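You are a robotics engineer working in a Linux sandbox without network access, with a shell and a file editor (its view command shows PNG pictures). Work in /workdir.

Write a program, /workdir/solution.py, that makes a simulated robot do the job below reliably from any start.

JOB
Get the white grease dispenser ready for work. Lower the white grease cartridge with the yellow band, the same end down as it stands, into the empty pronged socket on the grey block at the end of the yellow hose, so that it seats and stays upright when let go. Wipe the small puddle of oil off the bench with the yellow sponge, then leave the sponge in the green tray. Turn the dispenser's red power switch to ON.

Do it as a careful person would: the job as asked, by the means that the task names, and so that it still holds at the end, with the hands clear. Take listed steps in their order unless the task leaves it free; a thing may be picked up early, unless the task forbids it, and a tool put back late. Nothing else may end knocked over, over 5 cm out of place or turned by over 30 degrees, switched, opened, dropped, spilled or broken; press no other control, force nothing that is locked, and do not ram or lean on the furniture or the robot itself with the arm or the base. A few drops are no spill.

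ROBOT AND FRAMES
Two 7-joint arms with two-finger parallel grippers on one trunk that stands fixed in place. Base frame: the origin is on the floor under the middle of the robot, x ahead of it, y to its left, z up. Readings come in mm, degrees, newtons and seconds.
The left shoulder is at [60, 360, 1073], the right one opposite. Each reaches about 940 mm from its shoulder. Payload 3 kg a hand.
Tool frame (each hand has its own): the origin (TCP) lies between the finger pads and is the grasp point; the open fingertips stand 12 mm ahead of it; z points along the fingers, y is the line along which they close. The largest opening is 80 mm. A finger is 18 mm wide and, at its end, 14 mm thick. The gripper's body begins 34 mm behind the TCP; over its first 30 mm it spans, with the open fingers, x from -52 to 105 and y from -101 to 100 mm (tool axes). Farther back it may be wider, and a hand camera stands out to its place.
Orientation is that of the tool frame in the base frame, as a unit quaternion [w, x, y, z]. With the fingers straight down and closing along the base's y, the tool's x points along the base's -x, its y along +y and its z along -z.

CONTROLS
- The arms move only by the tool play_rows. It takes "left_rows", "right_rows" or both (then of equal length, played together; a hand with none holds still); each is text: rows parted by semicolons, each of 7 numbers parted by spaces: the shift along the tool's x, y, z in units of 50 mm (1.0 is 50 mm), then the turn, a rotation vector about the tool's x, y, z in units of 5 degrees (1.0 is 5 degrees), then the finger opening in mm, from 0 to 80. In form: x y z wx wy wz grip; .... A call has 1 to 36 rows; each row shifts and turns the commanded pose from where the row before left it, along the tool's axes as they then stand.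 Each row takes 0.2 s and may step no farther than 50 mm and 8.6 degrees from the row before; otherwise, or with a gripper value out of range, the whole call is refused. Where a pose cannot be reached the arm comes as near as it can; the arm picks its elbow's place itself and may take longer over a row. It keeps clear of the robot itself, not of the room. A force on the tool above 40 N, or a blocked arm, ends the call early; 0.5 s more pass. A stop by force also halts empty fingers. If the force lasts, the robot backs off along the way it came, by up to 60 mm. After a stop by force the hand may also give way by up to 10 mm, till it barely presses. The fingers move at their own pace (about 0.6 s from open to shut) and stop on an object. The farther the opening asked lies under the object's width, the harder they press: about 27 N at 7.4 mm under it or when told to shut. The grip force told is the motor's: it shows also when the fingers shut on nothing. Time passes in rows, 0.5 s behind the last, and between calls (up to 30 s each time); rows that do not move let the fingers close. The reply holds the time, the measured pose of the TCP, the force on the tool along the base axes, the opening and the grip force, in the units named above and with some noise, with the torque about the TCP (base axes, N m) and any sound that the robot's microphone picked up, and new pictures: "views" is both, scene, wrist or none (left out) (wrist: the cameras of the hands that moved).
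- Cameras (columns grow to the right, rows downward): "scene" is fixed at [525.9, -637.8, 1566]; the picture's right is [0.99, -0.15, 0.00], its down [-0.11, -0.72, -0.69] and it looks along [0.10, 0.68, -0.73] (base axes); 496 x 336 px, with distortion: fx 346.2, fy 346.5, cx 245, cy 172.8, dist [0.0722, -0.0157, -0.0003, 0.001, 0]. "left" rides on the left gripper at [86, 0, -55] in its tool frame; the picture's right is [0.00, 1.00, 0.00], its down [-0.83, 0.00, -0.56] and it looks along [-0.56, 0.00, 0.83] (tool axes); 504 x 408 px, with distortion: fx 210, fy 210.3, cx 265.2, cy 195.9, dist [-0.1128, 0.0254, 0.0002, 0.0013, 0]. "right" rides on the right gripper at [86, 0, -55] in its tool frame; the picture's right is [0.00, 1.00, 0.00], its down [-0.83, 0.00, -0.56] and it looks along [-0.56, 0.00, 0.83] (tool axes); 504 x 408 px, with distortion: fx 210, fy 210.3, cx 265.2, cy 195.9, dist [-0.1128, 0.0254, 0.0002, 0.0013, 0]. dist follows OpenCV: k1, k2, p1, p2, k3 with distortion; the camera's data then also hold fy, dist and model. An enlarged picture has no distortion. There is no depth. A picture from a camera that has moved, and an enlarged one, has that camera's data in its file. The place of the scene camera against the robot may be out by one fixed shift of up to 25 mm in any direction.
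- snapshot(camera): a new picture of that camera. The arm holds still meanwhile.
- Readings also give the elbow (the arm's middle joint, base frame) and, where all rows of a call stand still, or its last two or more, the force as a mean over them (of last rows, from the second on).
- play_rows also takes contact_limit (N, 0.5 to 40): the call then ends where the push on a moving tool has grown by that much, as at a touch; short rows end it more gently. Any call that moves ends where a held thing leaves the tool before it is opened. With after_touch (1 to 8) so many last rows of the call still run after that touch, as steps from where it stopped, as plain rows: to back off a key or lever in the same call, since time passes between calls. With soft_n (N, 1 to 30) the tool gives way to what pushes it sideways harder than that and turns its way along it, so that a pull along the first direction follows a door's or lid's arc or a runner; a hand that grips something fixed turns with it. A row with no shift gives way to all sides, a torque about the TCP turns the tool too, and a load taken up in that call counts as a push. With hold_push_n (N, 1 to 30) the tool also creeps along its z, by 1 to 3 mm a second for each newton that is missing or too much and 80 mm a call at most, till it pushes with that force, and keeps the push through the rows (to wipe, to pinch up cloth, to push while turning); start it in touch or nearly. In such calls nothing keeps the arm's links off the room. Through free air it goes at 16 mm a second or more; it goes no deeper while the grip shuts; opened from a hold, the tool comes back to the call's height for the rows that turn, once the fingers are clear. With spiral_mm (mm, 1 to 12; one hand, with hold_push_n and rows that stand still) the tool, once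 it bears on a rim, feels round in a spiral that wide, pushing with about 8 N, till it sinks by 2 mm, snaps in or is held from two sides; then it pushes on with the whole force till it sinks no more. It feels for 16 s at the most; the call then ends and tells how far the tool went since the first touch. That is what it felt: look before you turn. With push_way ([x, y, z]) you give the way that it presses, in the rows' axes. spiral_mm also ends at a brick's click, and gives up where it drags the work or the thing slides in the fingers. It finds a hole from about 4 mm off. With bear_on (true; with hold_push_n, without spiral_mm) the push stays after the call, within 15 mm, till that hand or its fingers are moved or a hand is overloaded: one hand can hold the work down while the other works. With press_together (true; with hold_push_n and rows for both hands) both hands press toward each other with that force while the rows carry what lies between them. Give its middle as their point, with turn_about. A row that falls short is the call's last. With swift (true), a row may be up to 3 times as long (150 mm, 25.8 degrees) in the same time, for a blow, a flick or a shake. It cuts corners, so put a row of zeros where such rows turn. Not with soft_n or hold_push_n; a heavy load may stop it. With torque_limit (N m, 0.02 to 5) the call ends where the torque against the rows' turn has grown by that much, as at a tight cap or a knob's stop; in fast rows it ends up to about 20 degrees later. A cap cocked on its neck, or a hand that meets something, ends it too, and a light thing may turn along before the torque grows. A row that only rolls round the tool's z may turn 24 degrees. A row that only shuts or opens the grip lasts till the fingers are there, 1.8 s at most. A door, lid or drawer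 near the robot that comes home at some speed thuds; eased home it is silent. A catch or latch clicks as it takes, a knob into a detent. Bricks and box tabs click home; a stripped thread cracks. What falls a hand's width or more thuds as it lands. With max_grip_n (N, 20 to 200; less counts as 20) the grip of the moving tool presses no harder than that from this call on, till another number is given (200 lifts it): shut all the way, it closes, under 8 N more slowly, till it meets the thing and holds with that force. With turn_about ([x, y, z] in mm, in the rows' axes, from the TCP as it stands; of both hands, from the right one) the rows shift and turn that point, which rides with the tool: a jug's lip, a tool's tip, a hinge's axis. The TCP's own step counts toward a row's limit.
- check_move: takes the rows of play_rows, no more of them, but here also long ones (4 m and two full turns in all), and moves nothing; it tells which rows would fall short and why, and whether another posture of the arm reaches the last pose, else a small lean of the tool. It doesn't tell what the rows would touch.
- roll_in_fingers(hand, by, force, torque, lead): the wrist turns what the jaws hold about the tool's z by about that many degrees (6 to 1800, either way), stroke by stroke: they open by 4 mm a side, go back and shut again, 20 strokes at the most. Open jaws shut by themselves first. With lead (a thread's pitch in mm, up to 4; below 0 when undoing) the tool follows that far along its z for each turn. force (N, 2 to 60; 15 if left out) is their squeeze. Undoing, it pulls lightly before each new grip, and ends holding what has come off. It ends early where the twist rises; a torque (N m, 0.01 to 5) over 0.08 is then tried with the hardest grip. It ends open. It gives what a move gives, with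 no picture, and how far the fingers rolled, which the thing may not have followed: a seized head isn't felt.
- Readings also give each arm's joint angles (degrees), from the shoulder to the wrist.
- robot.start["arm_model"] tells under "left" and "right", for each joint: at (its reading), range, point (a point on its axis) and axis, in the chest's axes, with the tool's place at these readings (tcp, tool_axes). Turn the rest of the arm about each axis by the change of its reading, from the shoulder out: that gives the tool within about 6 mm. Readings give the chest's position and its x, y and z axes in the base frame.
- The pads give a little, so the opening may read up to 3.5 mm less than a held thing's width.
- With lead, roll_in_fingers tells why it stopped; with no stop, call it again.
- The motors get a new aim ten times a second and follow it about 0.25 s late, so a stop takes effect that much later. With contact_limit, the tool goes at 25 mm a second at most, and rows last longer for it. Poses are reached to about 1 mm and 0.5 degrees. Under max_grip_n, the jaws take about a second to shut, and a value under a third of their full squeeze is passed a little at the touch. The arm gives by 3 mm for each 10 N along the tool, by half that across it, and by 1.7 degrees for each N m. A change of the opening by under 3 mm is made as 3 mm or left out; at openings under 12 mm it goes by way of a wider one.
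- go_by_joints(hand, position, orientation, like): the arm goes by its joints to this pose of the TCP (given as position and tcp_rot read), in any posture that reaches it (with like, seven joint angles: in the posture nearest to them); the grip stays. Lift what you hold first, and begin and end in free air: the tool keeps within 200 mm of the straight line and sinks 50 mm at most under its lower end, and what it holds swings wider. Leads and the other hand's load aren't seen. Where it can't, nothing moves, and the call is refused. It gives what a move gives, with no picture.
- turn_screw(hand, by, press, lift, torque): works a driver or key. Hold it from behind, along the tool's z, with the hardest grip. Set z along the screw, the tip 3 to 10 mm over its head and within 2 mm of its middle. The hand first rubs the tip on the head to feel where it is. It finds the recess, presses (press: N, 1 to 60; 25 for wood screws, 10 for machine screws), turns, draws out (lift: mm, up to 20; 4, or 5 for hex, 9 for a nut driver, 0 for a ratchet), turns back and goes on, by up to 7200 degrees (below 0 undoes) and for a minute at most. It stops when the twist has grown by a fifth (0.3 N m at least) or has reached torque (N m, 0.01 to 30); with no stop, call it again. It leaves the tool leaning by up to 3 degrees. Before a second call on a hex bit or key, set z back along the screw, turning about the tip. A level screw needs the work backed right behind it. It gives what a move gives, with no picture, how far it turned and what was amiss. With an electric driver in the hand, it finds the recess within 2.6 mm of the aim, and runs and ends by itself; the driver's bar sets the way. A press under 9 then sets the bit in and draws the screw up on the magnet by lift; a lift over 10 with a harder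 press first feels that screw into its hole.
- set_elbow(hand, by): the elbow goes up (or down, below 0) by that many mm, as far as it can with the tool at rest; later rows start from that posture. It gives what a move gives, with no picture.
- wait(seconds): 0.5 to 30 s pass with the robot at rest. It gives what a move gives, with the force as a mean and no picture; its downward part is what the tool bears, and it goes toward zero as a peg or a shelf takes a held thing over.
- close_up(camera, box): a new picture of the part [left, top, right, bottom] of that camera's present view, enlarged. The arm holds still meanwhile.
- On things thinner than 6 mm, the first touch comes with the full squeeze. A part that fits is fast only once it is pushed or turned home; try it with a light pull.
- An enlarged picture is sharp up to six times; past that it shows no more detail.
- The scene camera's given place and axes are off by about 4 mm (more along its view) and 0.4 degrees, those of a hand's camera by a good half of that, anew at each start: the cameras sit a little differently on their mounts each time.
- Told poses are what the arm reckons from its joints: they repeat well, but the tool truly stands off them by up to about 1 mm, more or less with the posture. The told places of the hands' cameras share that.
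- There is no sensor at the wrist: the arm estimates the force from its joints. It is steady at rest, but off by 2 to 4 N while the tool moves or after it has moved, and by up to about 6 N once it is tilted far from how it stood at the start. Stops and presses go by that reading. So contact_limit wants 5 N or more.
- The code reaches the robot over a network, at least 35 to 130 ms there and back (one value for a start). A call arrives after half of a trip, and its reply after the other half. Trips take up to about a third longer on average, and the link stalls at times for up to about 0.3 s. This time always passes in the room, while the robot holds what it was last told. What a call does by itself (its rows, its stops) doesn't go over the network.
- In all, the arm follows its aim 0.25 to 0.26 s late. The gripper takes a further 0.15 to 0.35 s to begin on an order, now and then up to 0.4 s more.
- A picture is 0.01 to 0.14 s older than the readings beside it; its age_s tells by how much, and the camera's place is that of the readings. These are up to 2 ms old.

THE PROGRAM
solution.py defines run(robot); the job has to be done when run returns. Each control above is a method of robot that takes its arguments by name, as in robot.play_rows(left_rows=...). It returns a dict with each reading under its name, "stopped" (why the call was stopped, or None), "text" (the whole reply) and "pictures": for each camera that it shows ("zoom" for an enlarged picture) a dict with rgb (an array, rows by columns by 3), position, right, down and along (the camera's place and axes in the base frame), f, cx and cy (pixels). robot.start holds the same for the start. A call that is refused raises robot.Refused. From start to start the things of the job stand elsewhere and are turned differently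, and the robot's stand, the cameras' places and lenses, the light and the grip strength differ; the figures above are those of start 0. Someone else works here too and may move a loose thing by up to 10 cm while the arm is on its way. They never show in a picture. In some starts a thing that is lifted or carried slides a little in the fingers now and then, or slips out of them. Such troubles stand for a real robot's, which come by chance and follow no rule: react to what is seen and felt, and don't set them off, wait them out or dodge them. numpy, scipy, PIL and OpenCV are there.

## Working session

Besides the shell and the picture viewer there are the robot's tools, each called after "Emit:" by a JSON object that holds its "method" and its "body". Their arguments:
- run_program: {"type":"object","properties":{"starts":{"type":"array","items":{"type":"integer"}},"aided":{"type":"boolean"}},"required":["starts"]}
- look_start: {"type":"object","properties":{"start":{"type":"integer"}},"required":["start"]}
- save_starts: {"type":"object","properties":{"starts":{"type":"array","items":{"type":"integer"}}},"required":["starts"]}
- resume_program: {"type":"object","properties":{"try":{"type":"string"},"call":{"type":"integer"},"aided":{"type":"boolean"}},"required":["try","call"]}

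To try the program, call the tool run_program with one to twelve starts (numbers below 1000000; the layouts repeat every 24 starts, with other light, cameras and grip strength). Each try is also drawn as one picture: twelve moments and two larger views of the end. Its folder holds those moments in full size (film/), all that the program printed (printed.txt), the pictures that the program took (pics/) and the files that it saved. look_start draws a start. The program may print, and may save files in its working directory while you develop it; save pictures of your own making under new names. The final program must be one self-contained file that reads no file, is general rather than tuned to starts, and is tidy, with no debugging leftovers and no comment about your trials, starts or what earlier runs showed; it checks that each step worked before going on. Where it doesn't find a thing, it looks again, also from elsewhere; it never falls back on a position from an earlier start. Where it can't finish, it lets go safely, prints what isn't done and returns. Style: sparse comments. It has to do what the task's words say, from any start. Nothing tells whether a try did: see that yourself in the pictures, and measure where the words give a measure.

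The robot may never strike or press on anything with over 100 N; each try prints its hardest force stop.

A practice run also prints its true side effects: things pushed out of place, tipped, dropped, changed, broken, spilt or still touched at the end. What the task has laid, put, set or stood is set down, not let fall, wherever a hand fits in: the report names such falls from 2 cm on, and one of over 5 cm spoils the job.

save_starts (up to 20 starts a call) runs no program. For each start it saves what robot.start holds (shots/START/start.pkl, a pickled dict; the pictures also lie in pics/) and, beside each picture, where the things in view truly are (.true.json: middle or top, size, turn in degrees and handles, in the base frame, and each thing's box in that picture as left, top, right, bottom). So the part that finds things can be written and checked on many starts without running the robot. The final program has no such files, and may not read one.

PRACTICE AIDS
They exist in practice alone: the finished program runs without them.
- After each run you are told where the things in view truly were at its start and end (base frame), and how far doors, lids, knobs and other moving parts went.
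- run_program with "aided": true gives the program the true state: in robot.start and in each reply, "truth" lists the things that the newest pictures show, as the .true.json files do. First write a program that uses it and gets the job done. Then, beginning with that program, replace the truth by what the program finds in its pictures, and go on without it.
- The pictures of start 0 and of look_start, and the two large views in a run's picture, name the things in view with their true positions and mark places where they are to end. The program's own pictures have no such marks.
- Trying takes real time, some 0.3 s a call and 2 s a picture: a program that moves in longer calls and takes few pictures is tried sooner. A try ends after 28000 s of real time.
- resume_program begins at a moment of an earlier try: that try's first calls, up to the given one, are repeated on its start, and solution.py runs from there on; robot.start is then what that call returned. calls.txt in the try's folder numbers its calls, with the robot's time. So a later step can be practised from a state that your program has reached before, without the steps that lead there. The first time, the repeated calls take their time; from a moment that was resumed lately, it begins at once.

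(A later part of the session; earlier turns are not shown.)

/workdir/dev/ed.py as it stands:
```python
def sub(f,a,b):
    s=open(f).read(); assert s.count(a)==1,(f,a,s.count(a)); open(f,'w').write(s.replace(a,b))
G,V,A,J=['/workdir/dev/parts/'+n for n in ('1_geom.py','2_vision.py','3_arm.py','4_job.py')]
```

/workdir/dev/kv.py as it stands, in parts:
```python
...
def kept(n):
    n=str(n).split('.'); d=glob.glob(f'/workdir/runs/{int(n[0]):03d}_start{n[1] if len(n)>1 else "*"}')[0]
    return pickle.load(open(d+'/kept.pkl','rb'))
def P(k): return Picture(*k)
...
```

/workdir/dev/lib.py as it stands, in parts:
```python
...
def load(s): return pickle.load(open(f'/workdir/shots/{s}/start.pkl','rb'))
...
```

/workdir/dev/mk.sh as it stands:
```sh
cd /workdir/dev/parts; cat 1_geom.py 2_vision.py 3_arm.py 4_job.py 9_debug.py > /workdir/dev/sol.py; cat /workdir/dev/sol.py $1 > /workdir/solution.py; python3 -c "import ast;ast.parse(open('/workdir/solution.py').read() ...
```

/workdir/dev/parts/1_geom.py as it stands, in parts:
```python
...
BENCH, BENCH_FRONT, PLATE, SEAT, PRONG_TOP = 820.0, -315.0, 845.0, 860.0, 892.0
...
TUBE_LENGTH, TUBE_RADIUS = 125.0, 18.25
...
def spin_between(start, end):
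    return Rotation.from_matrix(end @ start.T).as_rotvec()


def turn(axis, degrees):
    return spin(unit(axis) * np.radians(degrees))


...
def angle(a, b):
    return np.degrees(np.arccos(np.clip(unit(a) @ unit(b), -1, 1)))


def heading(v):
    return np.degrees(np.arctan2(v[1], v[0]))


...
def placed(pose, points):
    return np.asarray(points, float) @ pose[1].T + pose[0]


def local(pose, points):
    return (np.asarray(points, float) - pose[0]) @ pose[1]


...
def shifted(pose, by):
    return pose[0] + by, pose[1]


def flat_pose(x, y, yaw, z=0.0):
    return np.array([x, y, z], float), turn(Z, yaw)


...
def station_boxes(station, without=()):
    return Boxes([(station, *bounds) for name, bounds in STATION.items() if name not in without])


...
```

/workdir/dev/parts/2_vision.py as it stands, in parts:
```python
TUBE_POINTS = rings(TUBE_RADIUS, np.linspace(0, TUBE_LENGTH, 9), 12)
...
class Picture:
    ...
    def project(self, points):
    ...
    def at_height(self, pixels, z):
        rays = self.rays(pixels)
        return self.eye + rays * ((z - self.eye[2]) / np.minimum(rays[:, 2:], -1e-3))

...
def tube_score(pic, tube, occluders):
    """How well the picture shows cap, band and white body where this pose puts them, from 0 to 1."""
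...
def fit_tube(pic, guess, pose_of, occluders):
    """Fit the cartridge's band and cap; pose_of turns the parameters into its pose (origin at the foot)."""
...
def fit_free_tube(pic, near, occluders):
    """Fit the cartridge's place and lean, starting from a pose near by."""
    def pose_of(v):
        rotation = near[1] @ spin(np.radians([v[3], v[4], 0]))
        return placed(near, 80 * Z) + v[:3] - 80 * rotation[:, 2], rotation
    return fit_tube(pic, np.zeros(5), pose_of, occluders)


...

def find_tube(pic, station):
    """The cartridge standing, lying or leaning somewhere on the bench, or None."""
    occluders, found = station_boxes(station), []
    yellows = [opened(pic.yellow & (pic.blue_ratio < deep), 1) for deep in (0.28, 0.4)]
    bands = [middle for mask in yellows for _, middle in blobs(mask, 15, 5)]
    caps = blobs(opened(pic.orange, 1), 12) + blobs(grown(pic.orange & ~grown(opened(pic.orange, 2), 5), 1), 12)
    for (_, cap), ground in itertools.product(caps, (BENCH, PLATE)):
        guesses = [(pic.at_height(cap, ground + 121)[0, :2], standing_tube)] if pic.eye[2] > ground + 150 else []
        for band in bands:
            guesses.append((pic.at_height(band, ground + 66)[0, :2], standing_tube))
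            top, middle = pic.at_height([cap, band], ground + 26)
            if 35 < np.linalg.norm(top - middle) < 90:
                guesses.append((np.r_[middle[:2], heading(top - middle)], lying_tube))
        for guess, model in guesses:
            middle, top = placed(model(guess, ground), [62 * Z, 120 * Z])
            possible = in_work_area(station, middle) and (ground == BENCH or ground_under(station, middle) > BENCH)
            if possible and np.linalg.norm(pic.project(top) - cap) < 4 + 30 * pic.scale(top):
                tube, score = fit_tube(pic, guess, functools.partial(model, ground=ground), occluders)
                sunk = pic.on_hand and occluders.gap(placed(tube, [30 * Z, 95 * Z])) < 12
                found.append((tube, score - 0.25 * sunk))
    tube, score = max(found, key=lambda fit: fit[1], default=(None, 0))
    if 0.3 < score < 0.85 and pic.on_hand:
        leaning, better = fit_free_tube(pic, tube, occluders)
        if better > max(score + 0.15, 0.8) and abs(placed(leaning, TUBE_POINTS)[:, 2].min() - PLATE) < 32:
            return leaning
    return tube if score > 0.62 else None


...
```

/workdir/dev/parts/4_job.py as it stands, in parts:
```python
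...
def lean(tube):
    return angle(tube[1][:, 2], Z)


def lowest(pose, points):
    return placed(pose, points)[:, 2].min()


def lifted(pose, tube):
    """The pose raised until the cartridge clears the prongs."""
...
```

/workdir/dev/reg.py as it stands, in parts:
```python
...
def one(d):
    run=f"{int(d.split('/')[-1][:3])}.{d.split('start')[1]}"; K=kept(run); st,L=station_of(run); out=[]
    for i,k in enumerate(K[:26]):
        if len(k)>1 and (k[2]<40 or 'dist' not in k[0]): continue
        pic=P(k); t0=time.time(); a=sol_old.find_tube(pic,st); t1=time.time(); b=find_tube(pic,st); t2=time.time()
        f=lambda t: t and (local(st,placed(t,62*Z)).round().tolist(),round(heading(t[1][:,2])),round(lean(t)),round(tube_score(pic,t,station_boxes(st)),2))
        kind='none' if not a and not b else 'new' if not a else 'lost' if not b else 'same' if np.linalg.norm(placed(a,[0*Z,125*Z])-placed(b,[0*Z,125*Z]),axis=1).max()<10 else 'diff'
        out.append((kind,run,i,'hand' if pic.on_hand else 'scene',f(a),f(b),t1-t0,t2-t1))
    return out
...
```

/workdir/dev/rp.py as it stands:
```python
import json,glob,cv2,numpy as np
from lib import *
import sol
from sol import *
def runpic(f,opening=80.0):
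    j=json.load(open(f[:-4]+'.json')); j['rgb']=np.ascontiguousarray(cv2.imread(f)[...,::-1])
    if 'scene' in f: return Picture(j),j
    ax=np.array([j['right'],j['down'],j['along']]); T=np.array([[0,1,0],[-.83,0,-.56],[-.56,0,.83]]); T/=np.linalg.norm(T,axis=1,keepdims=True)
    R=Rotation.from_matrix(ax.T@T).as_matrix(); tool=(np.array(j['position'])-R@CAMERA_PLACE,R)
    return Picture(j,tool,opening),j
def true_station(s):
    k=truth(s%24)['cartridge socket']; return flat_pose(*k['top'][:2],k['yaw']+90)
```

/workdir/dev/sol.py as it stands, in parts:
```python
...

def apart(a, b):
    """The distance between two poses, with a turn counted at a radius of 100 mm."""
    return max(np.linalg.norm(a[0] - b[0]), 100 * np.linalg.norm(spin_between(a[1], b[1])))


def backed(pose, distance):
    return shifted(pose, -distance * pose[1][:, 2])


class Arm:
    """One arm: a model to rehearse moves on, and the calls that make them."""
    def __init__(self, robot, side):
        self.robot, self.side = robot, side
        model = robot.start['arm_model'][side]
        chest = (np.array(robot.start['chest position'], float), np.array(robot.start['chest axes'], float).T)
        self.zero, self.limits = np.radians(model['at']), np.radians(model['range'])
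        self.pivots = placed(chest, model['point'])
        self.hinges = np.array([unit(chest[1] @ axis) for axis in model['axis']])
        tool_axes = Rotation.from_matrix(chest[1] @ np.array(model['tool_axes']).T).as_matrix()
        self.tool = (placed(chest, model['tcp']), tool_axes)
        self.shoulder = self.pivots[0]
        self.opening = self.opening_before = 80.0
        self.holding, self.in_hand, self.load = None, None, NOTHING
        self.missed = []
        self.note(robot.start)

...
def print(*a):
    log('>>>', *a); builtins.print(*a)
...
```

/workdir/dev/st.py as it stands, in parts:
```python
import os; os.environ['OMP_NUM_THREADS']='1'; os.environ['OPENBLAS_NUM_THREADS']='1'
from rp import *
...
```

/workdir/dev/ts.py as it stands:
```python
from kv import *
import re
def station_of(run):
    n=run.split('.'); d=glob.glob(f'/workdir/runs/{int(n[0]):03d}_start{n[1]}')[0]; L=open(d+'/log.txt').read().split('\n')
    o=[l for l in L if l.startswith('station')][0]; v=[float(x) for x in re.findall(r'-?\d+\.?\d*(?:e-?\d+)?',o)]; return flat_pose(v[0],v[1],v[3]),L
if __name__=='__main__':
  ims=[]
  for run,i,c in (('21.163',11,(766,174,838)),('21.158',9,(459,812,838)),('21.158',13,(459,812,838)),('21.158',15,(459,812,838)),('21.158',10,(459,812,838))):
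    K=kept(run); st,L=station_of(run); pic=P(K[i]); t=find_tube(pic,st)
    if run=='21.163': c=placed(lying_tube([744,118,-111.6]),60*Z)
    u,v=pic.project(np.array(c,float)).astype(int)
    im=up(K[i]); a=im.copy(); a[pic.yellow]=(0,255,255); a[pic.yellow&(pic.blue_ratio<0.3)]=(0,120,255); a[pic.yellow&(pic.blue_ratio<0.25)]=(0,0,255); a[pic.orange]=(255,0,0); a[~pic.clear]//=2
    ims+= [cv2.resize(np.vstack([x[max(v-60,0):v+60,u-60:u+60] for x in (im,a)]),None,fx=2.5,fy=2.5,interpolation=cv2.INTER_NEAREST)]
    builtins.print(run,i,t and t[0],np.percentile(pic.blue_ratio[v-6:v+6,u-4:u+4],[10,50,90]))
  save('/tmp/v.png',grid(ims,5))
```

View /tmp/v.png

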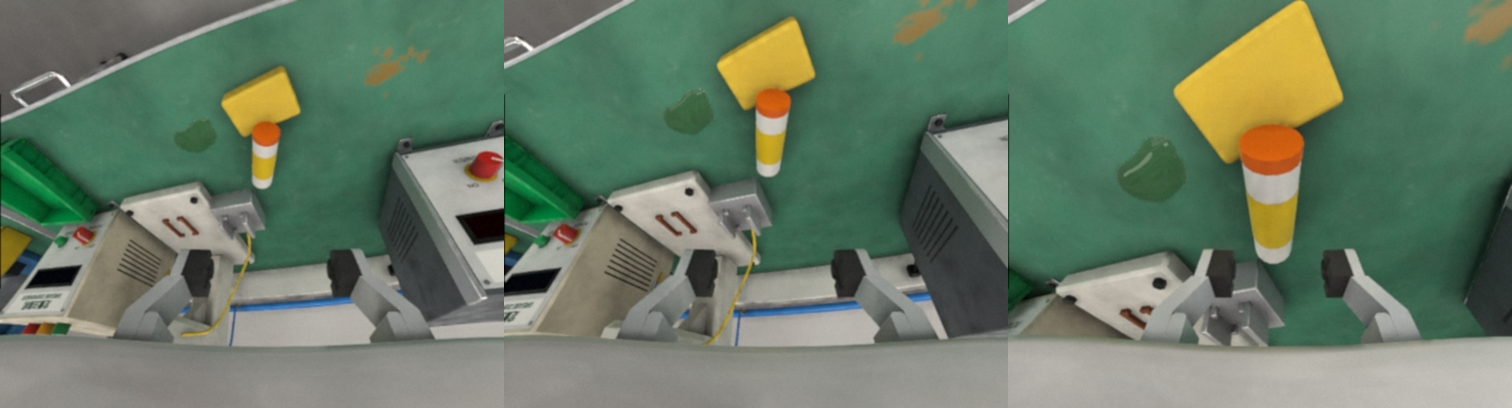

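```bash
cd /workdir/dev; cat kv.py | head -20; cat > pr.py <<'E'
from rp import *
import builtins
st=true_station(228); occ=station_boxes(st)
def propped(v,ground=BENCH):
    R=turn(Z,v[2])@turn(Y,90-v[3]); a=np.radians(v[3])
    return np.array([v[0],v[1],ground+TUBE_RADIUS*np.cos(a)+62.5*abs(np.sin(a))])-62.5*R[:,2],R
d=lambda t,s:(placed(t,62.5*Z).round(1).tolist(),round(heading(t[1][:,2])),round(90-lean(t),1),round(float(s),2))
if __name__=='__main__':
  for n,op in (('027',60),('029',60),('033',45),('037',45),('040',45),('044',45)):
    pic,j=runpic(f'/workdir/runs/030_start228/pics/{n}_left.png',op)
    t=find_tube(pic,st); builtins.print(n,'dist',round(np.linalg.norm(pic.eye-t[0])),'find',d(t,tube_score(pic,t,occ)))
    f=fit_free_tube(pic,t,occ); builtins.print('   free',d(*f)); builtins.print('   free2',d(*fit_free_tube(pic,f[0],occ)))
    m=placed(t,62.5*Z)
    for p in (12,-12):
        g=pic.at_height(pic.project(m),BENCH+31)[0]
        builtins.print('   prop',p,d(*fit_tube(pic,[g[0],g[1],heading(t[1][:,2]),p],propped,occ)))
E
python3 pr.py
```

```text
import sys, pickle, glob, numpy as np, cv2
from lib import *
import sol
from sol import *
def kept(n):
    n=str(n).split('.'); d=glob.glob(f'/workdir/runs/{int(n[0]):03d}_start{n[1] if len(n)>1 else "*"}')[0]
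    return pickle.load(open(d+'/kept.pkl','rb'))
def P(k): return Picture(*k)
def dots(im,pic,pts,col=(255,0,255),k=1):
    for p in pic.project(pts):
        cv2.circle(im,tuple(np.round((p+.5)*k-.5).astype(int)),1,col,-1)
def up(k,f=1): 
    im=np.ascontiguousarray(np.asarray(k[0]['rgb'],np.uint8)); return cv2.resize(im,None,fx=f,fy=f,interpolation=cv2.INTER_CUBIC)
if __name__=='__main__':
    ims=[]
    for a in sys.argv[1:]:
        if '.' in a: K=kept(a); run=a; continue
        i=int(a); im=up(K[i]); im=cv2.resize(im,(504,408)); cv2.putText(im,f'{run}:{i}',(5,20),0,0.7,(255,0,255),2); ims.append(im)
    save('/tmp/v.png',grid(ims,min(3,len(ims))))
027 dist 398 find ([771.8, 157.6, 838.2], 160, np.float64(0.0), 0.81)
   free ([752.1, 163.9, 848.8], 161, np.float64(14.2), 0.96)
   free2 ([752.4, 163.8, 848.4], 161, np.float64(14.2), 0.95)
   prop 12 ([747.3, 165.4, 854.0], 161, np.float64(15.2), 0.96)
   prop -12 ([747.3, 165.4, 854.0], 161, np.float64(15.2), 0.96)
029 dist 338 find ([768.4, 158.7, 838.2], 160, np.float64(0.0), 0.85)
   free ([750.3, 164.4, 850.8], 161, np.float64(15.0), 0.99)
   free2 ([750.1, 164.5, 851.1], 161, np.float64(15.1), 0.99)
   prop 12 ([747.5, 165.2, 854.6], 161, np.float64(15.8), 0.99)
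   prop -12 ([747.5, 165.2, 854.6], 161, np.float64(15.8), 0.99)
033 dist 229 find ([768.8, 157.7, 838.2], 161, np.float64(0.0), 0.87)
   free ([750.8, 164.2, 849.5], 161, np.float64(14.7), 1.0)
   free2 ([751.0, 164.1, 849.3], 161, np.float64(14.6), 1.0)
   prop 12 ([745.8, 166.0, 855.2], 161, np.float64(16.5), 0.95)
   prop -12 ([745.8, 166.0, 855.3], 161, np.float64(16.5), 0.95)
037 dist 341 find ([768.9, 158.6, 838.2], 160, np.float64(0.0), 0.85)
   free ([750.6, 164.4, 850.9], 161, np.float64(14.9), 0.99)
   free2 ([751.2, 164.2, 850.1], 161, np.float64(14.7), 0.99)
   prop 12 ([748.0, 165.2, 854.3], 161, np.float64(15.5), 1.0)
   prop -12 ([748.0, 165.2, 854.4], 161, np.float64(15.6), 1.0)
040 dist 228 find ([768.4, 157.9, 838.2], 161, np.float64(0.0), 0.85)
   free ([750.9, 164.2, 849.2], 161, np.float64(14.5), 1.0)
   free2 ([751.0, 164.1, 849.2], 161, np.float64(14.5), 1.0)
   prop 12 ([745.8, 166.1, 855.1], 161, np.float64(16.3), 0.95)
   prop -12 ([745.8, 166.1, 855.1], 161, np.float64(16.3), 0.96)
044 dist 341 find ([769.1, 158.2, 838.2], 160, np.float64(0.0), 0.85)
   free ([751.4, 163.9, 850.0], 161, np.float64(14.6), 0.99)
   free2 ([751.3, 163.9, 850.1], 161, np.float64(14.7), 0.99)
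   prop 12 ([748.0, 164.9, 854.4], 161, np.float64(15.6), 0.99)
   prop -12 ([748.0, 164.8, 854.4], 161, np.float64(15.6), 0.99)
```

```bash
cd /workdir/dev; ls ../runs/*/kept.pkl | wc -l; cat > fr.py <<'E'
import os; os.environ['OMP_NUM_THREADS']='1'; os.environ['OPENBLAS_NUM_THREADS']='1'
from ts import *
import time,builtins,inspect
from multiprocessing import Pool
cv2.setNumThreads(1)
src=inspect.getsource(sol.find_tube); src=src[:src.index('    if 0.3 < score')]+'    return tube, score\n'
exec(src.replace('def find_tube','def model_tube'),sol.__dict__)
def one(d):
    run=f"{int(d.split('/')[-1][:3])}.{d.split('start')[1]}"; out=[]
    try: K=kept(run); st,L=station_of(run)
    except Exception as e: return out
    occ=station_boxes(st)
    for i,k in enumerate(K[:24]):
        if len(k)==1 or k[2]<40 or 'dist' not in k[0]: continue
        pic=P(k); t,s=sol.model_tube(pic,st)
        if s<0.3 or np.linalg.norm(local(st,t[0])[:2])<25: continue
        f,b=fit_free_tube(pic,t,occ)
        out.append((run,i,round(lean(t)),round(np.linalg.norm(pic.eye-placed(t,62*Z))),round(s,2),round(b,2),round(angle(t[1][:,2],f[1][:,2]),1),round(np.linalg.norm(placed(t,62*Z)-placed(f,62*Z)),1),round(lowest(f,TUBE_POINTS)-BENCH,1)))
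    return out
if __name__=='__main__':
    D=[os.path.dirname(f) for f in sorted(glob.glob('/workdir/runs/0[12]*_start*/kept.pkl'))]
    R=sum(Pool(2).map(one,D,1),[]); pickle.dump(R,open('/tmp/fr.pkl','wb')); builtins.print(len(D),len(R))
E
time python3 fr.py; python3 - <<'E'
import pickle,numpy as np
R=pickle.load(open('/tmp/fr.pkl','rb'))
for nm,sel in (('standing',[r for r in R if r[2]<45]),('lying',[r for r in R if r[2]>45])):
    A=np.array([r[3:] for r in sel],float); np.set_printoptions(precision=2,suppress=True); print(nm,len(A)); print(np.percentile(np.c_[A,A[:,2]-A[:,1]],[2,10,50,90,98],axis=0))
for r in R:
    if r[5]>max(r[4]+0.04,0.78): print(*[x if isinstance(x,str) else float(x) for x in r])
E
```

```text
106
96 822
standing 683
[[125.     0.33   0.39   0.1    0.1  -15.94  -0.06]
 [138.     0.67   0.89   0.2    0.5   -7.42  -0.02]
 [297.     0.96   0.97   0.7    4.9    0.5    0.  ]
 [521.     1.     1.     4.    84.48  39.84   0.21]
 [738.48   1.     1.    30.33 140.18  53.92   0.4 ]]
lying 139
[[118.76   0.36   0.     0.     0.15 -10.44  -0.39]
 [135.6    0.69   0.73   0.3    0.8   -8.04  -0.03]
 [302.     0.92   0.94   1.5    3.7   -2.     0.  ]
 [393.2    1.     1.     4.86  14.7    4.64   0.1 ]
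 [685.     1.     1.    47.47  59.29  25.     0.28]]
10.10 7.0 0.0 269.0 0.56 1.0 0.6 102.5 41.0
10.10 10.0 0.0 521.0 0.74 0.92 12.2 153.7 67.6
10.11 7.0 0.0 228.0 0.79 1.0 1.0 58.2 38.8
10.11 8.0 0.0 460.0 0.68 1.0 1.2 85.5 35.1
10.11 10.0 0.0 513.0 0.87 0.96 2.1 97.0 42.6
10.11 14.0 0.0 507.0 0.87 0.97 0.6 83.4 36.1
10.12 4.0 0.0 143.0 0.76 0.95 0.3 3.4 -2.2
10.12 8.0 0.0 454.0 0.92 1.0 2.2 83.4 33.9
10.12 18.0 0.0 683.0 0.79 0.99 1.8 141.2 42.7
10.13 10.0 0.0 259.0 0.67 0.98 0.6 91.8 41.2
10.13 11.0 0.0 468.0 0.73 1.0 8.1 80.6 25.6
10.13 13.0 0.0 516.0 0.64 0.95 4.0 78.2 30.7
10.16 3.0 0.0 166.0 0.83 0.98 0.2 8.4 3.8
10.16 4.0 0.0 128.0 0.83 0.91 0.2 8.5 3.8
10.16 7.0 0.0 191.0 0.55 0.98 0.1 44.2 44.1
10.16 10.0 0.0 520.0 0.79 0.91 9.7 139.6 61.6
10.16 19.0 0.0 561.0 0.79 0.94 2.0 88.5 35.4
10.17 7.0 0.0 328.0 0.58 1.0 0.2 159.0 39.4
10.17 8.0 0.0 454.0 0.82 1.0 2.3 80.1 32.2
10.17 14.0 0.0 524.0 0.88 0.95 0.6 90.9 38.9
10.18 8.0 0.0 467.0 0.72 1.0 1.4 101.1 42.0
10.20 4.0 0.0 143.0 0.79 0.91 0.7 2.1 -1.6
10.20 8.0 0.0 457.0 0.66 0.97 1.9 79.3 33.0
10.21 10.0 0.0 187.0 0.3 0.98 0.3 35.3 40.3
10.21 11.0 0.0 462.0 0.74 1.0 1.6 85.7 34.5
10.21 13.0 0.0 517.0 0.62 0.99 3.2 79.2 31.4
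10.9 3.0 0.0 179.0 0.88 0.96 0.7 3.7 -2.3
10.9 4.0 0.0 143.0 0.81 0.98 0.5 3.8 -2.5
10.9 8.0 0.0 458.0 0.83 0.95 1.2 88.1 36.1
10.9 14.0 0.0 538.0 0.87 0.97 0.5 90.4 37.7
11.16 6.0 0.0 165.0 0.83 0.98 0.1 8.1 3.7
11.16 7.0 0.0 134.0 0.83 0.98 0.3 8.3 3.6
11.16 11.0 0.0 198.0 0.55 0.96 0.2 44.3 44.1
11.16 13.0 0.0 412.0 0.61 0.97 1.8 30.3 36.6
11.16 14.0 0.0 523.0 0.6 0.9 9.1 138.3 60.8
11.21 11.0 0.0 187.0 0.55 0.98 0.2 35.0 40.6
11.21 14.0 0.0 461.0 0.64 0.91 6.0 58.3 51.3
14.100 13.0 0.0 467.0 0.7 0.99 2.2 88.9 35.8
14.101 11.0 0.0 336.0 0.58 0.98 4.0 163.1 43.7
14.101 13.0 0.0 467.0 0.74 1.0 2.1 91.4 35.9
14.101 14.0 0.0 521.0 0.62 0.98 3.8 81.7 32.3
14.102 7.0 0.0 136.0 0.93 0.98 0.4 3.1 1.7
14.102 13.0 0.0 412.0 0.84 1.0 3.8 35.3 37.0
14.102 14.0 0.0 533.0 0.58 0.96 4.9 91.8 34.7
14.103 11.0 0.0 226.0 0.84 0.98 1.4 58.3 40.0
14.103 19.0 0.0 493.0 0.89 1.0 0.5 90.6 37.3
14.103 20.0 0.0 491.0 0.91 0.98 0.8 87.9 36.5
14.104 6.0 0.0 178.0 0.89 0.98 0.3 8.0 4.3
14.104 7.0 0.0 146.0 0.83 0.94 0.2 6.1 4.0
14.104 14.0 0.0 520.0 0.83 0.91 0.6 95.2 41.9
14.104 19.0 0.0 479.0 0.74 0.99 0.3 95.5 41.9
14.104 20.0 0.0 479.0 0.77 0.99 0.4 95.2 41.7
14.105 11.0 0.0 234.0 0.84 0.96 0.3 66.5 41.9
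14.105 14.0 0.0 521.0 0.61 0.92 1.4 94.3 39.9
14.106 7.0 0.0 141.0 0.81 0.94 0.5 0.9 -0.6
14.106 13.0 0.0 460.0 0.69 1.0 1.3 89.6 37.6
14.106 14.0 0.0 454.0 0.69 0.95 0.5 28.2 37.4
14.107 13.0 0.0 464.0 0.78 1.0 2.3 87.5 34.4
14.107 14.0 0.0 522.0 0.88 0.99 4.0 80.7 31.7
14.108 11.0 0.0 334.0 0.55 0.87 6.4 170.1 41.8
14.108 14.0 0.0 519.0 0.61 0.97 2.9 82.3 33.5
14.109 7.0 0.0 141.0 0.89 0.94 0.1 0.9 -0.5
14.109 11.0 0.0 226.0 0.77 0.98 0.3 58.8 39.6
14.109 13.0 0.0 461.0 0.79 1.0 7.8 76.6 23.2
14.109 14.0 0.0 512.0 0.92 0.97 4.3 68.5 26.5
14.110 7.0 0.0 139.0 0.89 0.96 0.0 1.5 -0.9
14.110 11.0 0.0 228.0 0.86 0.99 0.7 58.8 38.5
14.110 13.0 0.0 460.0 0.8 1.0 4.5 83.5 31.5
14.110 14.0 0.0 516.0 0.9 0.95 1.3 95.4 41.9
14.111 7.0 0.0 138.0 0.83 0.93 0.8 5.3 2.9
14.111 13.0 0.0 465.0 0.63 1.0 0.8 89.8 37.3
14.111 14.0 0.0 522.0 0.61 0.95 3.0 87.7 36.0
15.112 11.0 0.0 128.0 0.89 0.98 0.2 2.7 1.5
15.112 17.0 0.0 129.0 0.87 0.96 0.2 2.5 1.4
15.112 21.0 0.0 190.0 0.55 0.96 0.3 36.5 41.3
15.113 15.0 0.0 229.0 0.81 1.0 1.3 62.2 39.0
15.113 17.0 0.0 462.0 0.82 1.0 1.9 90.0 36.3
15.113 18.0 0.0 519.0 0.88 0.98 4.3 80.6 31.4
15.113 21.0 0.0 457.0 0.91 0.96 4.3 19.9 31.3
15.114 15.0 0.0 230.0 0.8 1.0 0.3 64.1 39.9
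15.115 18.0 0.0 527.0 0.61 0.96 4.5 83.6 32.2
15.115 20.0 0.0 596.0 0.95 1.0 1.0 52.3 40.9
15.115 22.0 0.0 533.0 0.55 0.98 4.7 86.4 32.6
15.116 11.0 0.0 138.0 0.81 0.94 0.4 1.3 -0.9
15.116 15.0 0.0 263.0 0.61 1.0 0.3 93.8 38.6
15.117 15.0 0.0 189.0 0.55 1.0 0.6 35.5 40.6
15.117 18.0 0.0 527.0 0.58 0.97 4.8 87.8 33.5
15.117 21.0 0.0 525.0 0.62 0.96 1.3 96.7 39.9
16.121 11.0 90.0 158.0 0.87 0.93 0.1 0.2 0.0
16.122 6.0 0.0 158.0 0.81 0.96 0.3 1.6 -1.0
16.122 10.0 90.0 311.0 0.92 0.97 1.4 3.0 1.0
16.124 9.0 0.0 148.0 0.81 0.93 0.5 5.5 3.3
16.124 14.0 0.0 182.0 0.89 0.96 1.2 7.5 3.9
16.124 15.0 0.0 148.0 0.81 0.93 0.7 5.6 3.4
16.126 7.0 0.0 140.0 0.83 0.9 1.0 5.1 2.6
16.126 12.0 0.0 173.0 0.85 0.91 1.3 5.7 2.7
16.126 17.0 0.0 193.0 0.31 0.96 0.7 32.0 43.1
16.127 7.0 0.0 142.0 0.8 0.91 1.1 2.0 -1.3
16.127 13.0 0.0 139.0 0.81 0.89 0.6 2.4 -1.7
17.129 7.0 0.0 135.0 0.81 0.88 0.8 4.3 3.9
17.129 12.0 0.0 136.0 0.81 0.91 0.8 4.3 4.0
17.130 7.0 0.0 138.0 0.81 0.93 0.2 3.2 -2.1
17.130 11.0 90.0 182.0 0.94 1.0 0.5 8.7 -7.5
17.130 12.0 90.0 149.0 0.9 1.0 0.4 10.4 -7.3
17.130 17.0 0.0 141.0 0.81 0.96 0.4 2.9 -1.8
17.130 21.0 0.0 223.0 0.84 1.0 1.0 56.0 38.6
17.131 7.0 0.0 139.0 0.81 0.93 0.5 2.6 -1.9
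17.131 14.0 90.0 137.0 0.93 1.0 0.9 5.0 -5.9
17.132 14.0 0.0 142.0 0.85 0.97 0.4 3.8 2.4
17.133 17.0 0.0 234.0 0.74 1.0 0.6 65.5 40.9
17.134 20.0 0.0 145.0 0.94 1.0 0.6 2.5 -1.8
17.135 1.0 0.0 642.0 0.91 0.97 4.2 38.5 -22.7
18.128 7.0 0.0 140.0 0.81 0.93 0.3 0.4 -0.3
18.136 6.0 0.0 165.0 0.8 0.93 1.0 5.6 -3.0
18.136 13.0 90.0 399.0 0.66 0.89 39.2 69.4 16.2
18.136 14.0 90.0 259.0 0.72 0.96 46.7 37.0 24.2
18.136 15.0 90.0 351.0 0.7 0.92 47.7 27.0 17.6
18.136 19.0 90.0 262.0 0.59 0.99 46.2 36.6 22.9
18.136 20.0 90.0 390.0 0.71 0.89 39.3 71.8 17.7
18.136 21.0 90.0 262.0 0.7 0.98 47.4 37.6 24.2
18.137 7.0 0.0 139.0 0.81 0.96 0.1 0.7 -0.4
18.138 14.0 0.0 145.0 0.91 0.96 0.2 4.1 2.6
18.140 7.0 0.0 142.0 0.83 0.98 0.7 5.0 3.2
18.140 14.0 0.0 145.0 0.83 0.98 0.7 4.6 2.9
18.140 18.0 0.0 241.0 0.77 1.0 1.2 74.7 42.2
18.141 15.0 0.0 228.0 0.84 1.0 0.5 59.3 38.6
18.142 6.0 0.0 180.0 0.95 1.0 0.2 5.2 -3.2
18.142 7.0 0.0 136.0 0.8 0.96 0.2 4.4 -2.9
18.142 10.0 90.0 314.0 0.88 0.94 4.3 9.1 -9.1
18.142 14.0 90.0 123.0 0.9 1.0 1.2 4.8 -4.6
18.142 16.0 90.0 393.0 0.47 0.85 15.6 19.0 -3.6
18.142 17.0 0.0 281.0 0.48 0.91 74.0 36.4 -3.7
18.142 18.0 0.0 281.0 0.49 0.89 73.8 36.8 -4.2
18.142 19.0 0.0 284.0 0.48 0.89 74.5 35.7 -2.7
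18.142 20.0 0.0 282.0 0.48 0.91 74.3 36.9 -3.9
18.142 21.0 0.0 280.0 0.48 0.85 73.8 36.7 -4.1
19.143 14.0 0.0 530.0 0.59 0.97 3.4 92.9 36.0
19.144 6.0 0.0 179.0 0.94 1.0 0.1 3.1 -1.8
19.144 7.0 0.0 137.0 0.81 0.94 0.1 3.0 -2.0
19.144 11.0 0.0 218.0 0.84 0.98 0.7 51.1 37.1
19.144 13.0 0.0 459.0 0.74 0.97 3.0 75.3 30.0
19.145 7.0 0.0 140.0 0.67 0.96 0.5 7.0 4.6
19.146 18.0 0.0 452.0 0.79 0.99 2.6 29.6 36.4
19.147 6.0 0.0 174.0 0.85 0.96 0.7 0.9 -0.7
19.147 7.0 0.0 134.0 0.83 0.94 0.5 0.7 -0.6
19.147 13.0 0.0 452.0 0.9 0.99 2.0 81.5 33.1
19.148 7.0 0.0 139.0 0.81 0.94 0.2 2.1 -1.3
19.148 11.0 0.0 224.0 0.82 0.98 0.6 57.3 38.7
19.148 13.0 0.0 456.0 0.81 0.96 2.1 79.2 31.7
19.150 6.0 0.0 171.0 0.81 0.98 0.7 2.8 -1.7
19.150 7.0 0.0 130.0 0.8 0.96 0.6 1.7 -1.2
19.150 14.0 0.0 517.0 0.88 0.94 4.3 72.5 28.2
19.151 11.0 0.0 234.0 0.8 0.98 1.5 65.7 41.5
19.151 19.0 0.0 492.0 0.88 0.96 0.2 91.4 39.4
19.151 20.0 0.0 492.0 0.87 0.96 0.2 92.4 39.6
19.152 11.0 0.0 266.0 0.6 0.99 1.0 96.1 38.8
19.152 14.0 0.0 517.0 0.89 0.95 3.2 80.8 32.7
19.152 19.0 0.0 472.0 0.81 0.89 1.0 87.5 38.6
19.152 20.0 0.0 471.0 0.82 0.9 0.9 85.9 38.1
19.153 11.0 0.0 234.0 0.76 0.98 0.3 65.5 40.4
19.153 13.0 0.0 460.0 0.79 1.0 0.3 86.7 36.3
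21.155 20.0 0.0 457.0 0.79 1.0 0.8 84.5 35.2
21.155 21.0 0.0 514.0 0.91 0.97 2.7 80.4 32.8
21.156 6.0 0.0 176.0 0.79 0.96 0.8 5.8 -3.7
21.156 7.0 0.0 137.0 0.76 0.93 0.6 3.4 -3.0
21.156 13.0 90.0 308.0 0.83 0.92 2.8 7.9 -7.9
21.156 17.0 90.0 124.0 0.94 1.0 0.3 1.7 -1.9
21.156 22.0 0.0 677.0 0.75 0.96 0.9 130.5 38.9
21.156 23.0 0.0 454.0 0.74 1.0 2.1 82.0 33.6
21.157 0.0 0.0 687.0 0.85 0.91 2.7 4.1 0.8
21.159 15.0 90.0 396.0 0.85 0.93 1.3 4.8 -4.6
21.160 6.0 0.0 156.0 0.83 0.93 0.8 4.5 4.1
21.160 7.0 0.0 135.0 0.83 0.93 0.8 9.2 4.0
21.160 11.0 90.0 182.0 0.82 0.92 1.0 4.7 2.8
21.160 12.0 90.0 156.0 0.77 0.85 2.3 8.1 3.7
21.160 13.0 90.0 312.0 0.87 0.93 3.5 1.6 -2.0
21.160 15.0 90.0 120.0 0.81 0.96 0.4 2.8 2.5
21.160 18.0 90.0 154.0 0.93 0.98 0.9 2.7 1.7
21.160 19.0 90.0 119.0 0.83 0.98 0.6 3.6 3.2
21.161 18.0 0.0 228.0 0.84 1.0 0.2 60.3 39.9
21.161 21.0 0.0 522.0 0.62 0.97 2.2 90.2 37.0
21.162 7.0 0.0 141.0 0.81 0.91 1.1 0.3 -0.1
21.162 18.0 0.0 229.0 0.84 0.96 0.8 61.2 40.4
21.162 20.0 0.0 458.0 0.68 0.97 0.3 83.3 35.3
21.163 6.0 0.0 173.0 0.8 0.94 1.1 3.4 -2.3
21.163 7.0 0.0 130.0 0.79 0.93 0.6 4.0 -2.7
21.163 14.0 90.0 311.0 0.83 0.9 4.3 8.6 -10.1
21.163 19.0 90.0 153.0 0.94 0.99 0.7 6.1 -5.0
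21.163 23.0 0.0 171.0 0.8 0.92 1.3 3.8 -2.6
21.164 20.0 0.0 457.0 0.74 0.96 3.0 70.1 28.0
22.165 6.0 0.0 166.0 0.87 0.96 0.3 2.3 -1.2
22.165 7.0 0.0 125.0 0.81 0.94 0.5 1.2 -1.4
22.165 15.0 0.0 138.0 0.81 0.96 0.5 1.9 -1.2
22.165 19.0 0.0 223.0 0.81 1.0 1.1 56.4 37.9
22.165 21.0 0.0 460.0 0.79 0.99 2.7 81.4 32.0
22.166 13.0 0.0 462.0 0.75 1.0 2.5 83.4 32.6
22.166 14.0 0.0 516.0 0.88 0.96 1.6 83.9 35.3
22.167 13.0 0.0 460.0 0.79 1.0 5.1 81.3 29.7
22.167 14.0 0.0 516.0 0.89 0.99 2.4 84.4 34.4
22.168 6.0 0.0 179.0 0.83 1.0 0.3 6.6 -4.1
22.168 7.0 0.0 134.0 0.8 0.96 0.1 5.8 -3.9
22.168 11.0 0.0 176.0 0.83 1.0 0.1 6.2 -3.8
22.168 12.0 0.0 135.0 0.8 0.96 0.1 5.3 -3.5
22.170 6.0 0.0 167.0 0.81 0.92 1.4 5.2 1.9
22.170 7.0 0.0 131.0 0.83 0.92 0.4 4.7 2.1
22.170 11.0 0.0 165.0 0.83 0.93 1.1 5.4 2.1
22.170 12.0 0.0 131.0 0.83 0.9 0.6 5.2 2.2
22.170 16.0 0.0 196.0 0.55 0.89 1.1 40.3 42.2
22.170 18.0 0.0 408.0 0.7 1.0 1.7 29.8 36.8
22.170 19.0 0.0 521.0 0.57 0.97 0.8 97.5 42.3
22.170 23.0 0.0 442.0 0.88 0.97 1.4 26.3 36.0
24.210 7.0 0.0 138.0 0.8 0.87 0.7 2.0 -1.5
24.210 13.0 90.0 161.0 0.89 0.98 1.6 7.8 -8.6
24.210 14.0 90.0 124.0 0.79 0.98 2.5 7.8 -7.8
24.210 22.0 0.0 326.0 0.58 1.0 3.0 154.8 39.3
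real	4m46.037s
user	9m14.271s
sys	0m2.589s
```

```bash
cd /workdir/dev; python3 - <<'E'
import pickle,numpy as np
R=pickle.load(open('/tmp/fr.pkl','rb'))
# run,i,lean,dist,score,better,dlean,shift,lowest
n=0
for r in R:
    run,i,ln,dist,s,b,dl,sh,lo=r
    insock=ln<45 and lo>22
    if not insock and b>max(s,0.8) and (dl>7 or sh>12) and -7<lo<57: print(*[x if isinstance(x,str) else float(x) for x in r])
print('standing, raised, early pictures:',[(r[0],r[1],float(r[3]),float(r[4]),float(r[5])) for r in R if r[2]<45 and r[8]>22 and r[1]<6 and r[5]>max(r[4],0.8)])
E
```

```text
12.16 13.0 0.0 345.0 0.83 0.84 2.4 14.9 3.2
18.136 13.0 90.0 399.0 0.66 0.89 39.2 69.4 16.2
18.136 14.0 90.0 259.0 0.72 0.96 46.7 37.0 24.2
18.136 15.0 90.0 351.0 0.7 0.92 47.7 27.0 17.6
18.136 19.0 90.0 262.0 0.59 0.99 46.2 36.6 22.9
18.136 20.0 90.0 390.0 0.71 0.89 39.3 71.8 17.7
18.136 21.0 90.0 262.0 0.7 0.98 47.4 37.6 24.2
18.142 16.0 90.0 393.0 0.47 0.85 15.6 19.0 -3.6
18.142 17.0 0.0 281.0 0.48 0.91 74.0 36.4 -3.7
18.142 18.0 0.0 281.0 0.49 0.89 73.8 36.8 -4.2
18.142 19.0 0.0 284.0 0.48 0.89 74.5 35.7 -2.7
18.142 20.0 0.0 282.0 0.48 0.91 74.3 36.9 -3.9
18.142 21.0 0.0 280.0 0.48 0.85 73.8 36.7 -4.1
standing, raised, early pictures: []
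```

```bash
cd /workdir/dev; python3 - <<'E'
from ed import *
sub(V,'''    if 0.3 < score < 0.85 and pic.on_hand:
        leaning, better = fit_free_tube(pic, tube, occluders)
        if better > max(score + 0.15, 0.8) and abs(placed(leaning, TUBE_POINTS)[:, 2].min() - PLATE) < 32:
            return leaning
''','''    if score > 0.3 and pic.on_hand:
        propped, better = fit_free_tube(pic, tube, occluders)
        differs = apart(*(backed(pose, -TUBE_LENGTH / 2) for pose in (tube, propped))) > 12
        if differs and better > max(score, 0.8) and abs(lowest(propped, TUBE_POINTS) - PLATE) < 32:
            return propped
''')
ap='''def apart(a, b):
    """The distance between two poses, with a turn counted at a radius of 100 mm."""
    return max(np.linalg.norm(a[0] - b[0]), 100 * np.linalg.norm(spin_between(a[1], b[1])))


def backed(pose, distance):
    return shifted(pose, -distance * pose[1][:, 2])


'''
lo='''def lowest(pose, points):
    return placed(pose, points)[:, 2].min()


'''
sub(A,ap,''); sub(J,lo,'')
sub(G,'def flat_pose(',ap+lo+'def flat_pose(')
sub(V,'standing, lying or leaning somewhere on the bench','standing, lying or propped on something')
import pickle
m=pickle.load(open('/workdir/shots/12/start.pkl','rb'))['arm_model']
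print(str(m)[:300])
E
sh mk.sh; python3 - <<'E'
import sys; sys.path.insert(0,'/workdir/dev')
import os; os.chdir('/workdir/dev')
from pr import *
for n,op in (('027',60),('029',60),('033',45),('037',45)):
    pic,j=runpic(f'/workdir/runs/030_start228/pics/{n}_left.png',op); t=find_tube(pic,st); builtins.print(d(t,tube_score(pic,t,occ)))
E
```

```text
{'left': {'at': [8.09, 3.36, 6.14, 102.39, -0.37, 74.26, 14.34], 'range': [[-164.0, 164.0], [-99.0, 99.0], [-164.0, 164.0], [6.0, 174.0], [-164.0, 164.0], [-33.0, 179.0], [-209.0, 119.0]], 'point': [[60.0, 360.0, 0.0], [60.0, 360.0, 0.0], [78.3, 357.4, 315.5], [158.2, 337.1, 310.7], [538.1, 240.7, 2
([752.1, 163.9, 848.8], 161, np.float64(14.2), 0.96)
([750.3, 164.4, 850.8], 161, np.float64(15.0), 0.99)
([750.8, 164.2, 849.5], 161, np.float64(14.7), 1.0)
([750.6, 164.4, 850.9], 161, np.float64(14.9), 0.99)
```

Emit:
{"method": "resume_program", "body": {"try": "030_start228", "call": 23}}

```text
start 228: the program ran to its end; ended at 228 s after 113 calls; force stops 0; side effects: none; picture: runs/033_start228/film.png
truly, at the start (base frame, mm): grease cartridge middle [732.0, 168.0, 882.0], turned -89.0 degrees; cartridge socket top [890.0, 65.0, 860.0], turned -90.0 degrees; sponge middle [670.0, 180.0, 835.0]; parts tray middle [689.0, -321.0, 845.0], turned -9.0 degrees; grease dispenser power switch middle [795.0, -256.0, 905.0], turned to 0.0 degrees (shut 0.0, open 90.0); grease dispenser dose button middle [801.0, -344.0, 905.0], slid to -0.0 (shut 0.0, open 2.0); grease dispenser grease nozzle middle [890.0, -80.0, 1025.0], slid to -0.0 (shut 0.0, open 77.0); solder pot power switch middle [795.0, 470.0, 905.0], turned to 0.0 degrees (shut 0.0, open 90.0)
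truly, at the end (base frame, mm): grease cartridge middle [888.0, 68.0, 922.0], turned 90.0 degrees; cartridge socket top [890.0, 65.0, 860.0], turned -90.0 degrees; sponge middle [689.0, -321.0, 840.0]; parts tray middle [689.0, -321.0, 845.0], turned -9.0 degrees; grease dispenser power switch middle [795.0, -256.0, 905.0], turned to 90.0 degrees (shut 0.0, open 90.0)
truly, parts that move: grease dispenser power switch turns from 0 (shut) to 90 (open) degrees: 0 at the start, 0 to 90 on the way, 90 at the end; grease dispenser dose button slides from 0 (shut) to 2 (open) mm: -0 at the start, -0 to -0 on the way, -0 at the end; grease dispenser grease nozzle slides from 0 (shut) to 77 (open) mm: -0 at the start, -0 to -0 on the way, -0 at the end; solder pot power switch turns from 0 (shut) to 90 (open) degrees: 0 at the start, 0 to 0 on the way, 0 at the end; coil bench right drawer slides from 0 (shut) to 336 (open) mm: 0 at the start, 0 to 0 on the way, 0 at the end; staking press left button slides from 0 (shut) to 2 (open) mm: -0 at the start, -0 to -0 on the way, -0 at the end
Done.
```

```bash
cd /workdir; ls runs | tail -4; grep -v '  pic' runs/033_start228/log.txt | cut -c1-210 | head -42; cd dev; python3 oilv.py 033
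```

```text
030_start233
030_start234
030_start235
033_start228
station fit 165.61 0.89 64.22
station [892.24  67.67   0.  ] -0.13
left play 2 {} at [ 672.4  185.5 1059.3] err [ 0.61 -0.32 -0.11] w 80.0 F [-0.5, -0.7, -1.7] t 32.6  
found cartridge [807.79 144.94 834.91] [-84.62  77.07 834.91] 160.79 [-0.91  0.31  0.26]
plan left grasp [ 0.02 -0.25 -0.97] x [ 0.97 -0.24  0.08] at [ -4.85  -1.21 106.  ] gap 9.5 drop [ 0.72 -0.6  -0.34] to [892.24  67.67 860.  ] [0. 0. 1.]
left play 7 {} at [856.1  97.3 979.6] err [-0.34 -0.41 -1.51] w 80.0 F [-0.3, -0.4, -0.3] t 35.7  
socket fit 260 [ 1.29 -0.16  0.6 ]
socket [893.53  67.51   0.6 ] 0.43
left fingers 45.0 45.0 0.0
left play 24 {} at [710.7 199.4 944.6] err [-0.2   0.79  0.4 ] w 45.0 F [1.0, -1.1, 0.5] t 42.5  
closing in [806.37 138.02 833.21] [-1.29 -6.07 -2.21] 1.0
left play 4 {'contact_limit': 12} at [710.  182.6 908.6] err [-0.37 -0.11  0.43] w 45.0 F [-0.3, 0.4, 0.5] t 44.9  
closing in [806.38 138.58 833.56] [-0.33  0.21 -5.26] 1.0
left play 4 {'contact_limit': 12} at [710.6 172.5 869.6] err [-0.2  -0.59  0.2 ] w 45.0 F [0.1, 0.1, 1.2] t 47.2  
left fingers 0 35.6 35.6
left play 8 {} at [710.3 173.1 963.2] err [-0.4  0.3 -0.4] w 35.5 F [0.6, 0.7, -1.4] t 50.5  
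in hand [0.08 1.5  4.05] grip [-1.36  1.13 11.04] [-0.92  0.31  0.24] 0.69
carry 0
left play 39 {} at [ 885.7   71.4 1072. ] err [ 0.07 -1.38 50.51] w 35.1 F [0.9, -0.8, -2.6] t 58.7  
left play 39 {} at [ 886.    72.5 1021.4] err [ 0.37 -0.28 -0.09] w 35.1 F [-2.1, -0.6, -1.6] t 59.9  
in hand [-0.81  2.02  0.25] grip [-2.82  3.15 13.23] [ 0.02 -0.02  1.  ] 0.64
left play 2 {} at [ 881.2   72.8 1012.5] err [-0.01 -0.95  0.48] w 35.1 F [-1.1, -0.4, -3.2] t 61.1  
left play 1 {} at [ 881.1   73.9 1011.9] err [-0.11  0.15 -0.12] w 35.1 F [-1.2, -1.7, -2.6] t 61.9  
left play 13 {'contact_limit': 6} at [880.8  74.4 967.4] err [-0.41  0.65  7.38] w 35.1 F [0.4, -0.6, 0.6] t 65.2 stopped in row 13 (left hand): touch asked; the  
in hand [-0.84  0.07  1.66] grip [-2.58  3.22 11.75] [-0.03  0.03  1.  ] 0.62
foot [ 1.37 -0.99  0.74]
left fingers 60.0 60.3 0.0
left play 7 {} at [829.3 116.1 989.6] err [-0.53 -0.84  0.79] w 60.3 F [-1.0, -1.5, -0.7] t 69.4  
in socket [  2.47  -1.75 860.73] [-0.03  0.01  1.  ] 0.88
seated [ 1.82 -1.67  0.12]
left play 16 {} at [ 399.8  410.1 1162.3] err [ 0.14 -0.11 -0.77] w 60.3 F [-0.6, 0.2, -1.1] t 74.2  
right play 9 {} at [ 645.3 -325.9 1051. ] err [-0.2   0.04  0.17] w 80.0 F [-2.7, -0.2, -0.4] t 76.6  
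found tray [ 691.29 -320.83  820.  ] [-201.29 -388.59  820.  ] 171.76 [0. 0. 1.]
right play 9 {} at [ 399.8 -411.3 1161.2] err [ 0.06 -1.51 -1.94] w 80.0 F [1.0, -0.3, -0.4] t 79.1  
left play 18 {} at [ 653.5  105.9 1036.9] err [0.13 1.13 1.07] w 60.3 F [0.2, 0.8, 0.0] t 84.2  
oil [-217.5   -40.99  820.  ] [-163.47   28.01  820.  ]
left play 3 {} at [ 631.5  194.7 1065.3] err [ 0.51 -0.76 -0.53] w 60.3 F [-1.4, -1.7, -1.6] t 85.8  
found sponge [670.43 184.33 835.  ] [-222.55  116.56  835.  ] 99.73 [0. 0. 1.]
left fingers 76.0 76.3 0.0
left play 10 {} at [670.5 183.5 931.4] err [ 0.07 -0.83 -0.6 ] w 76.3 F [-0.8, -0.1, 0.5] t 90.0  
closing in [672.9  182.24 835.  ] [ 2.47 -2.1   0.  ] 0.12
left play 4 {'contact_limit': 12} at [672.6 182.7 887.6] err [-0.3   0.46  0.6 ] w 76.3 F [0.3, 1.4, 0.2] t 92.5  
```

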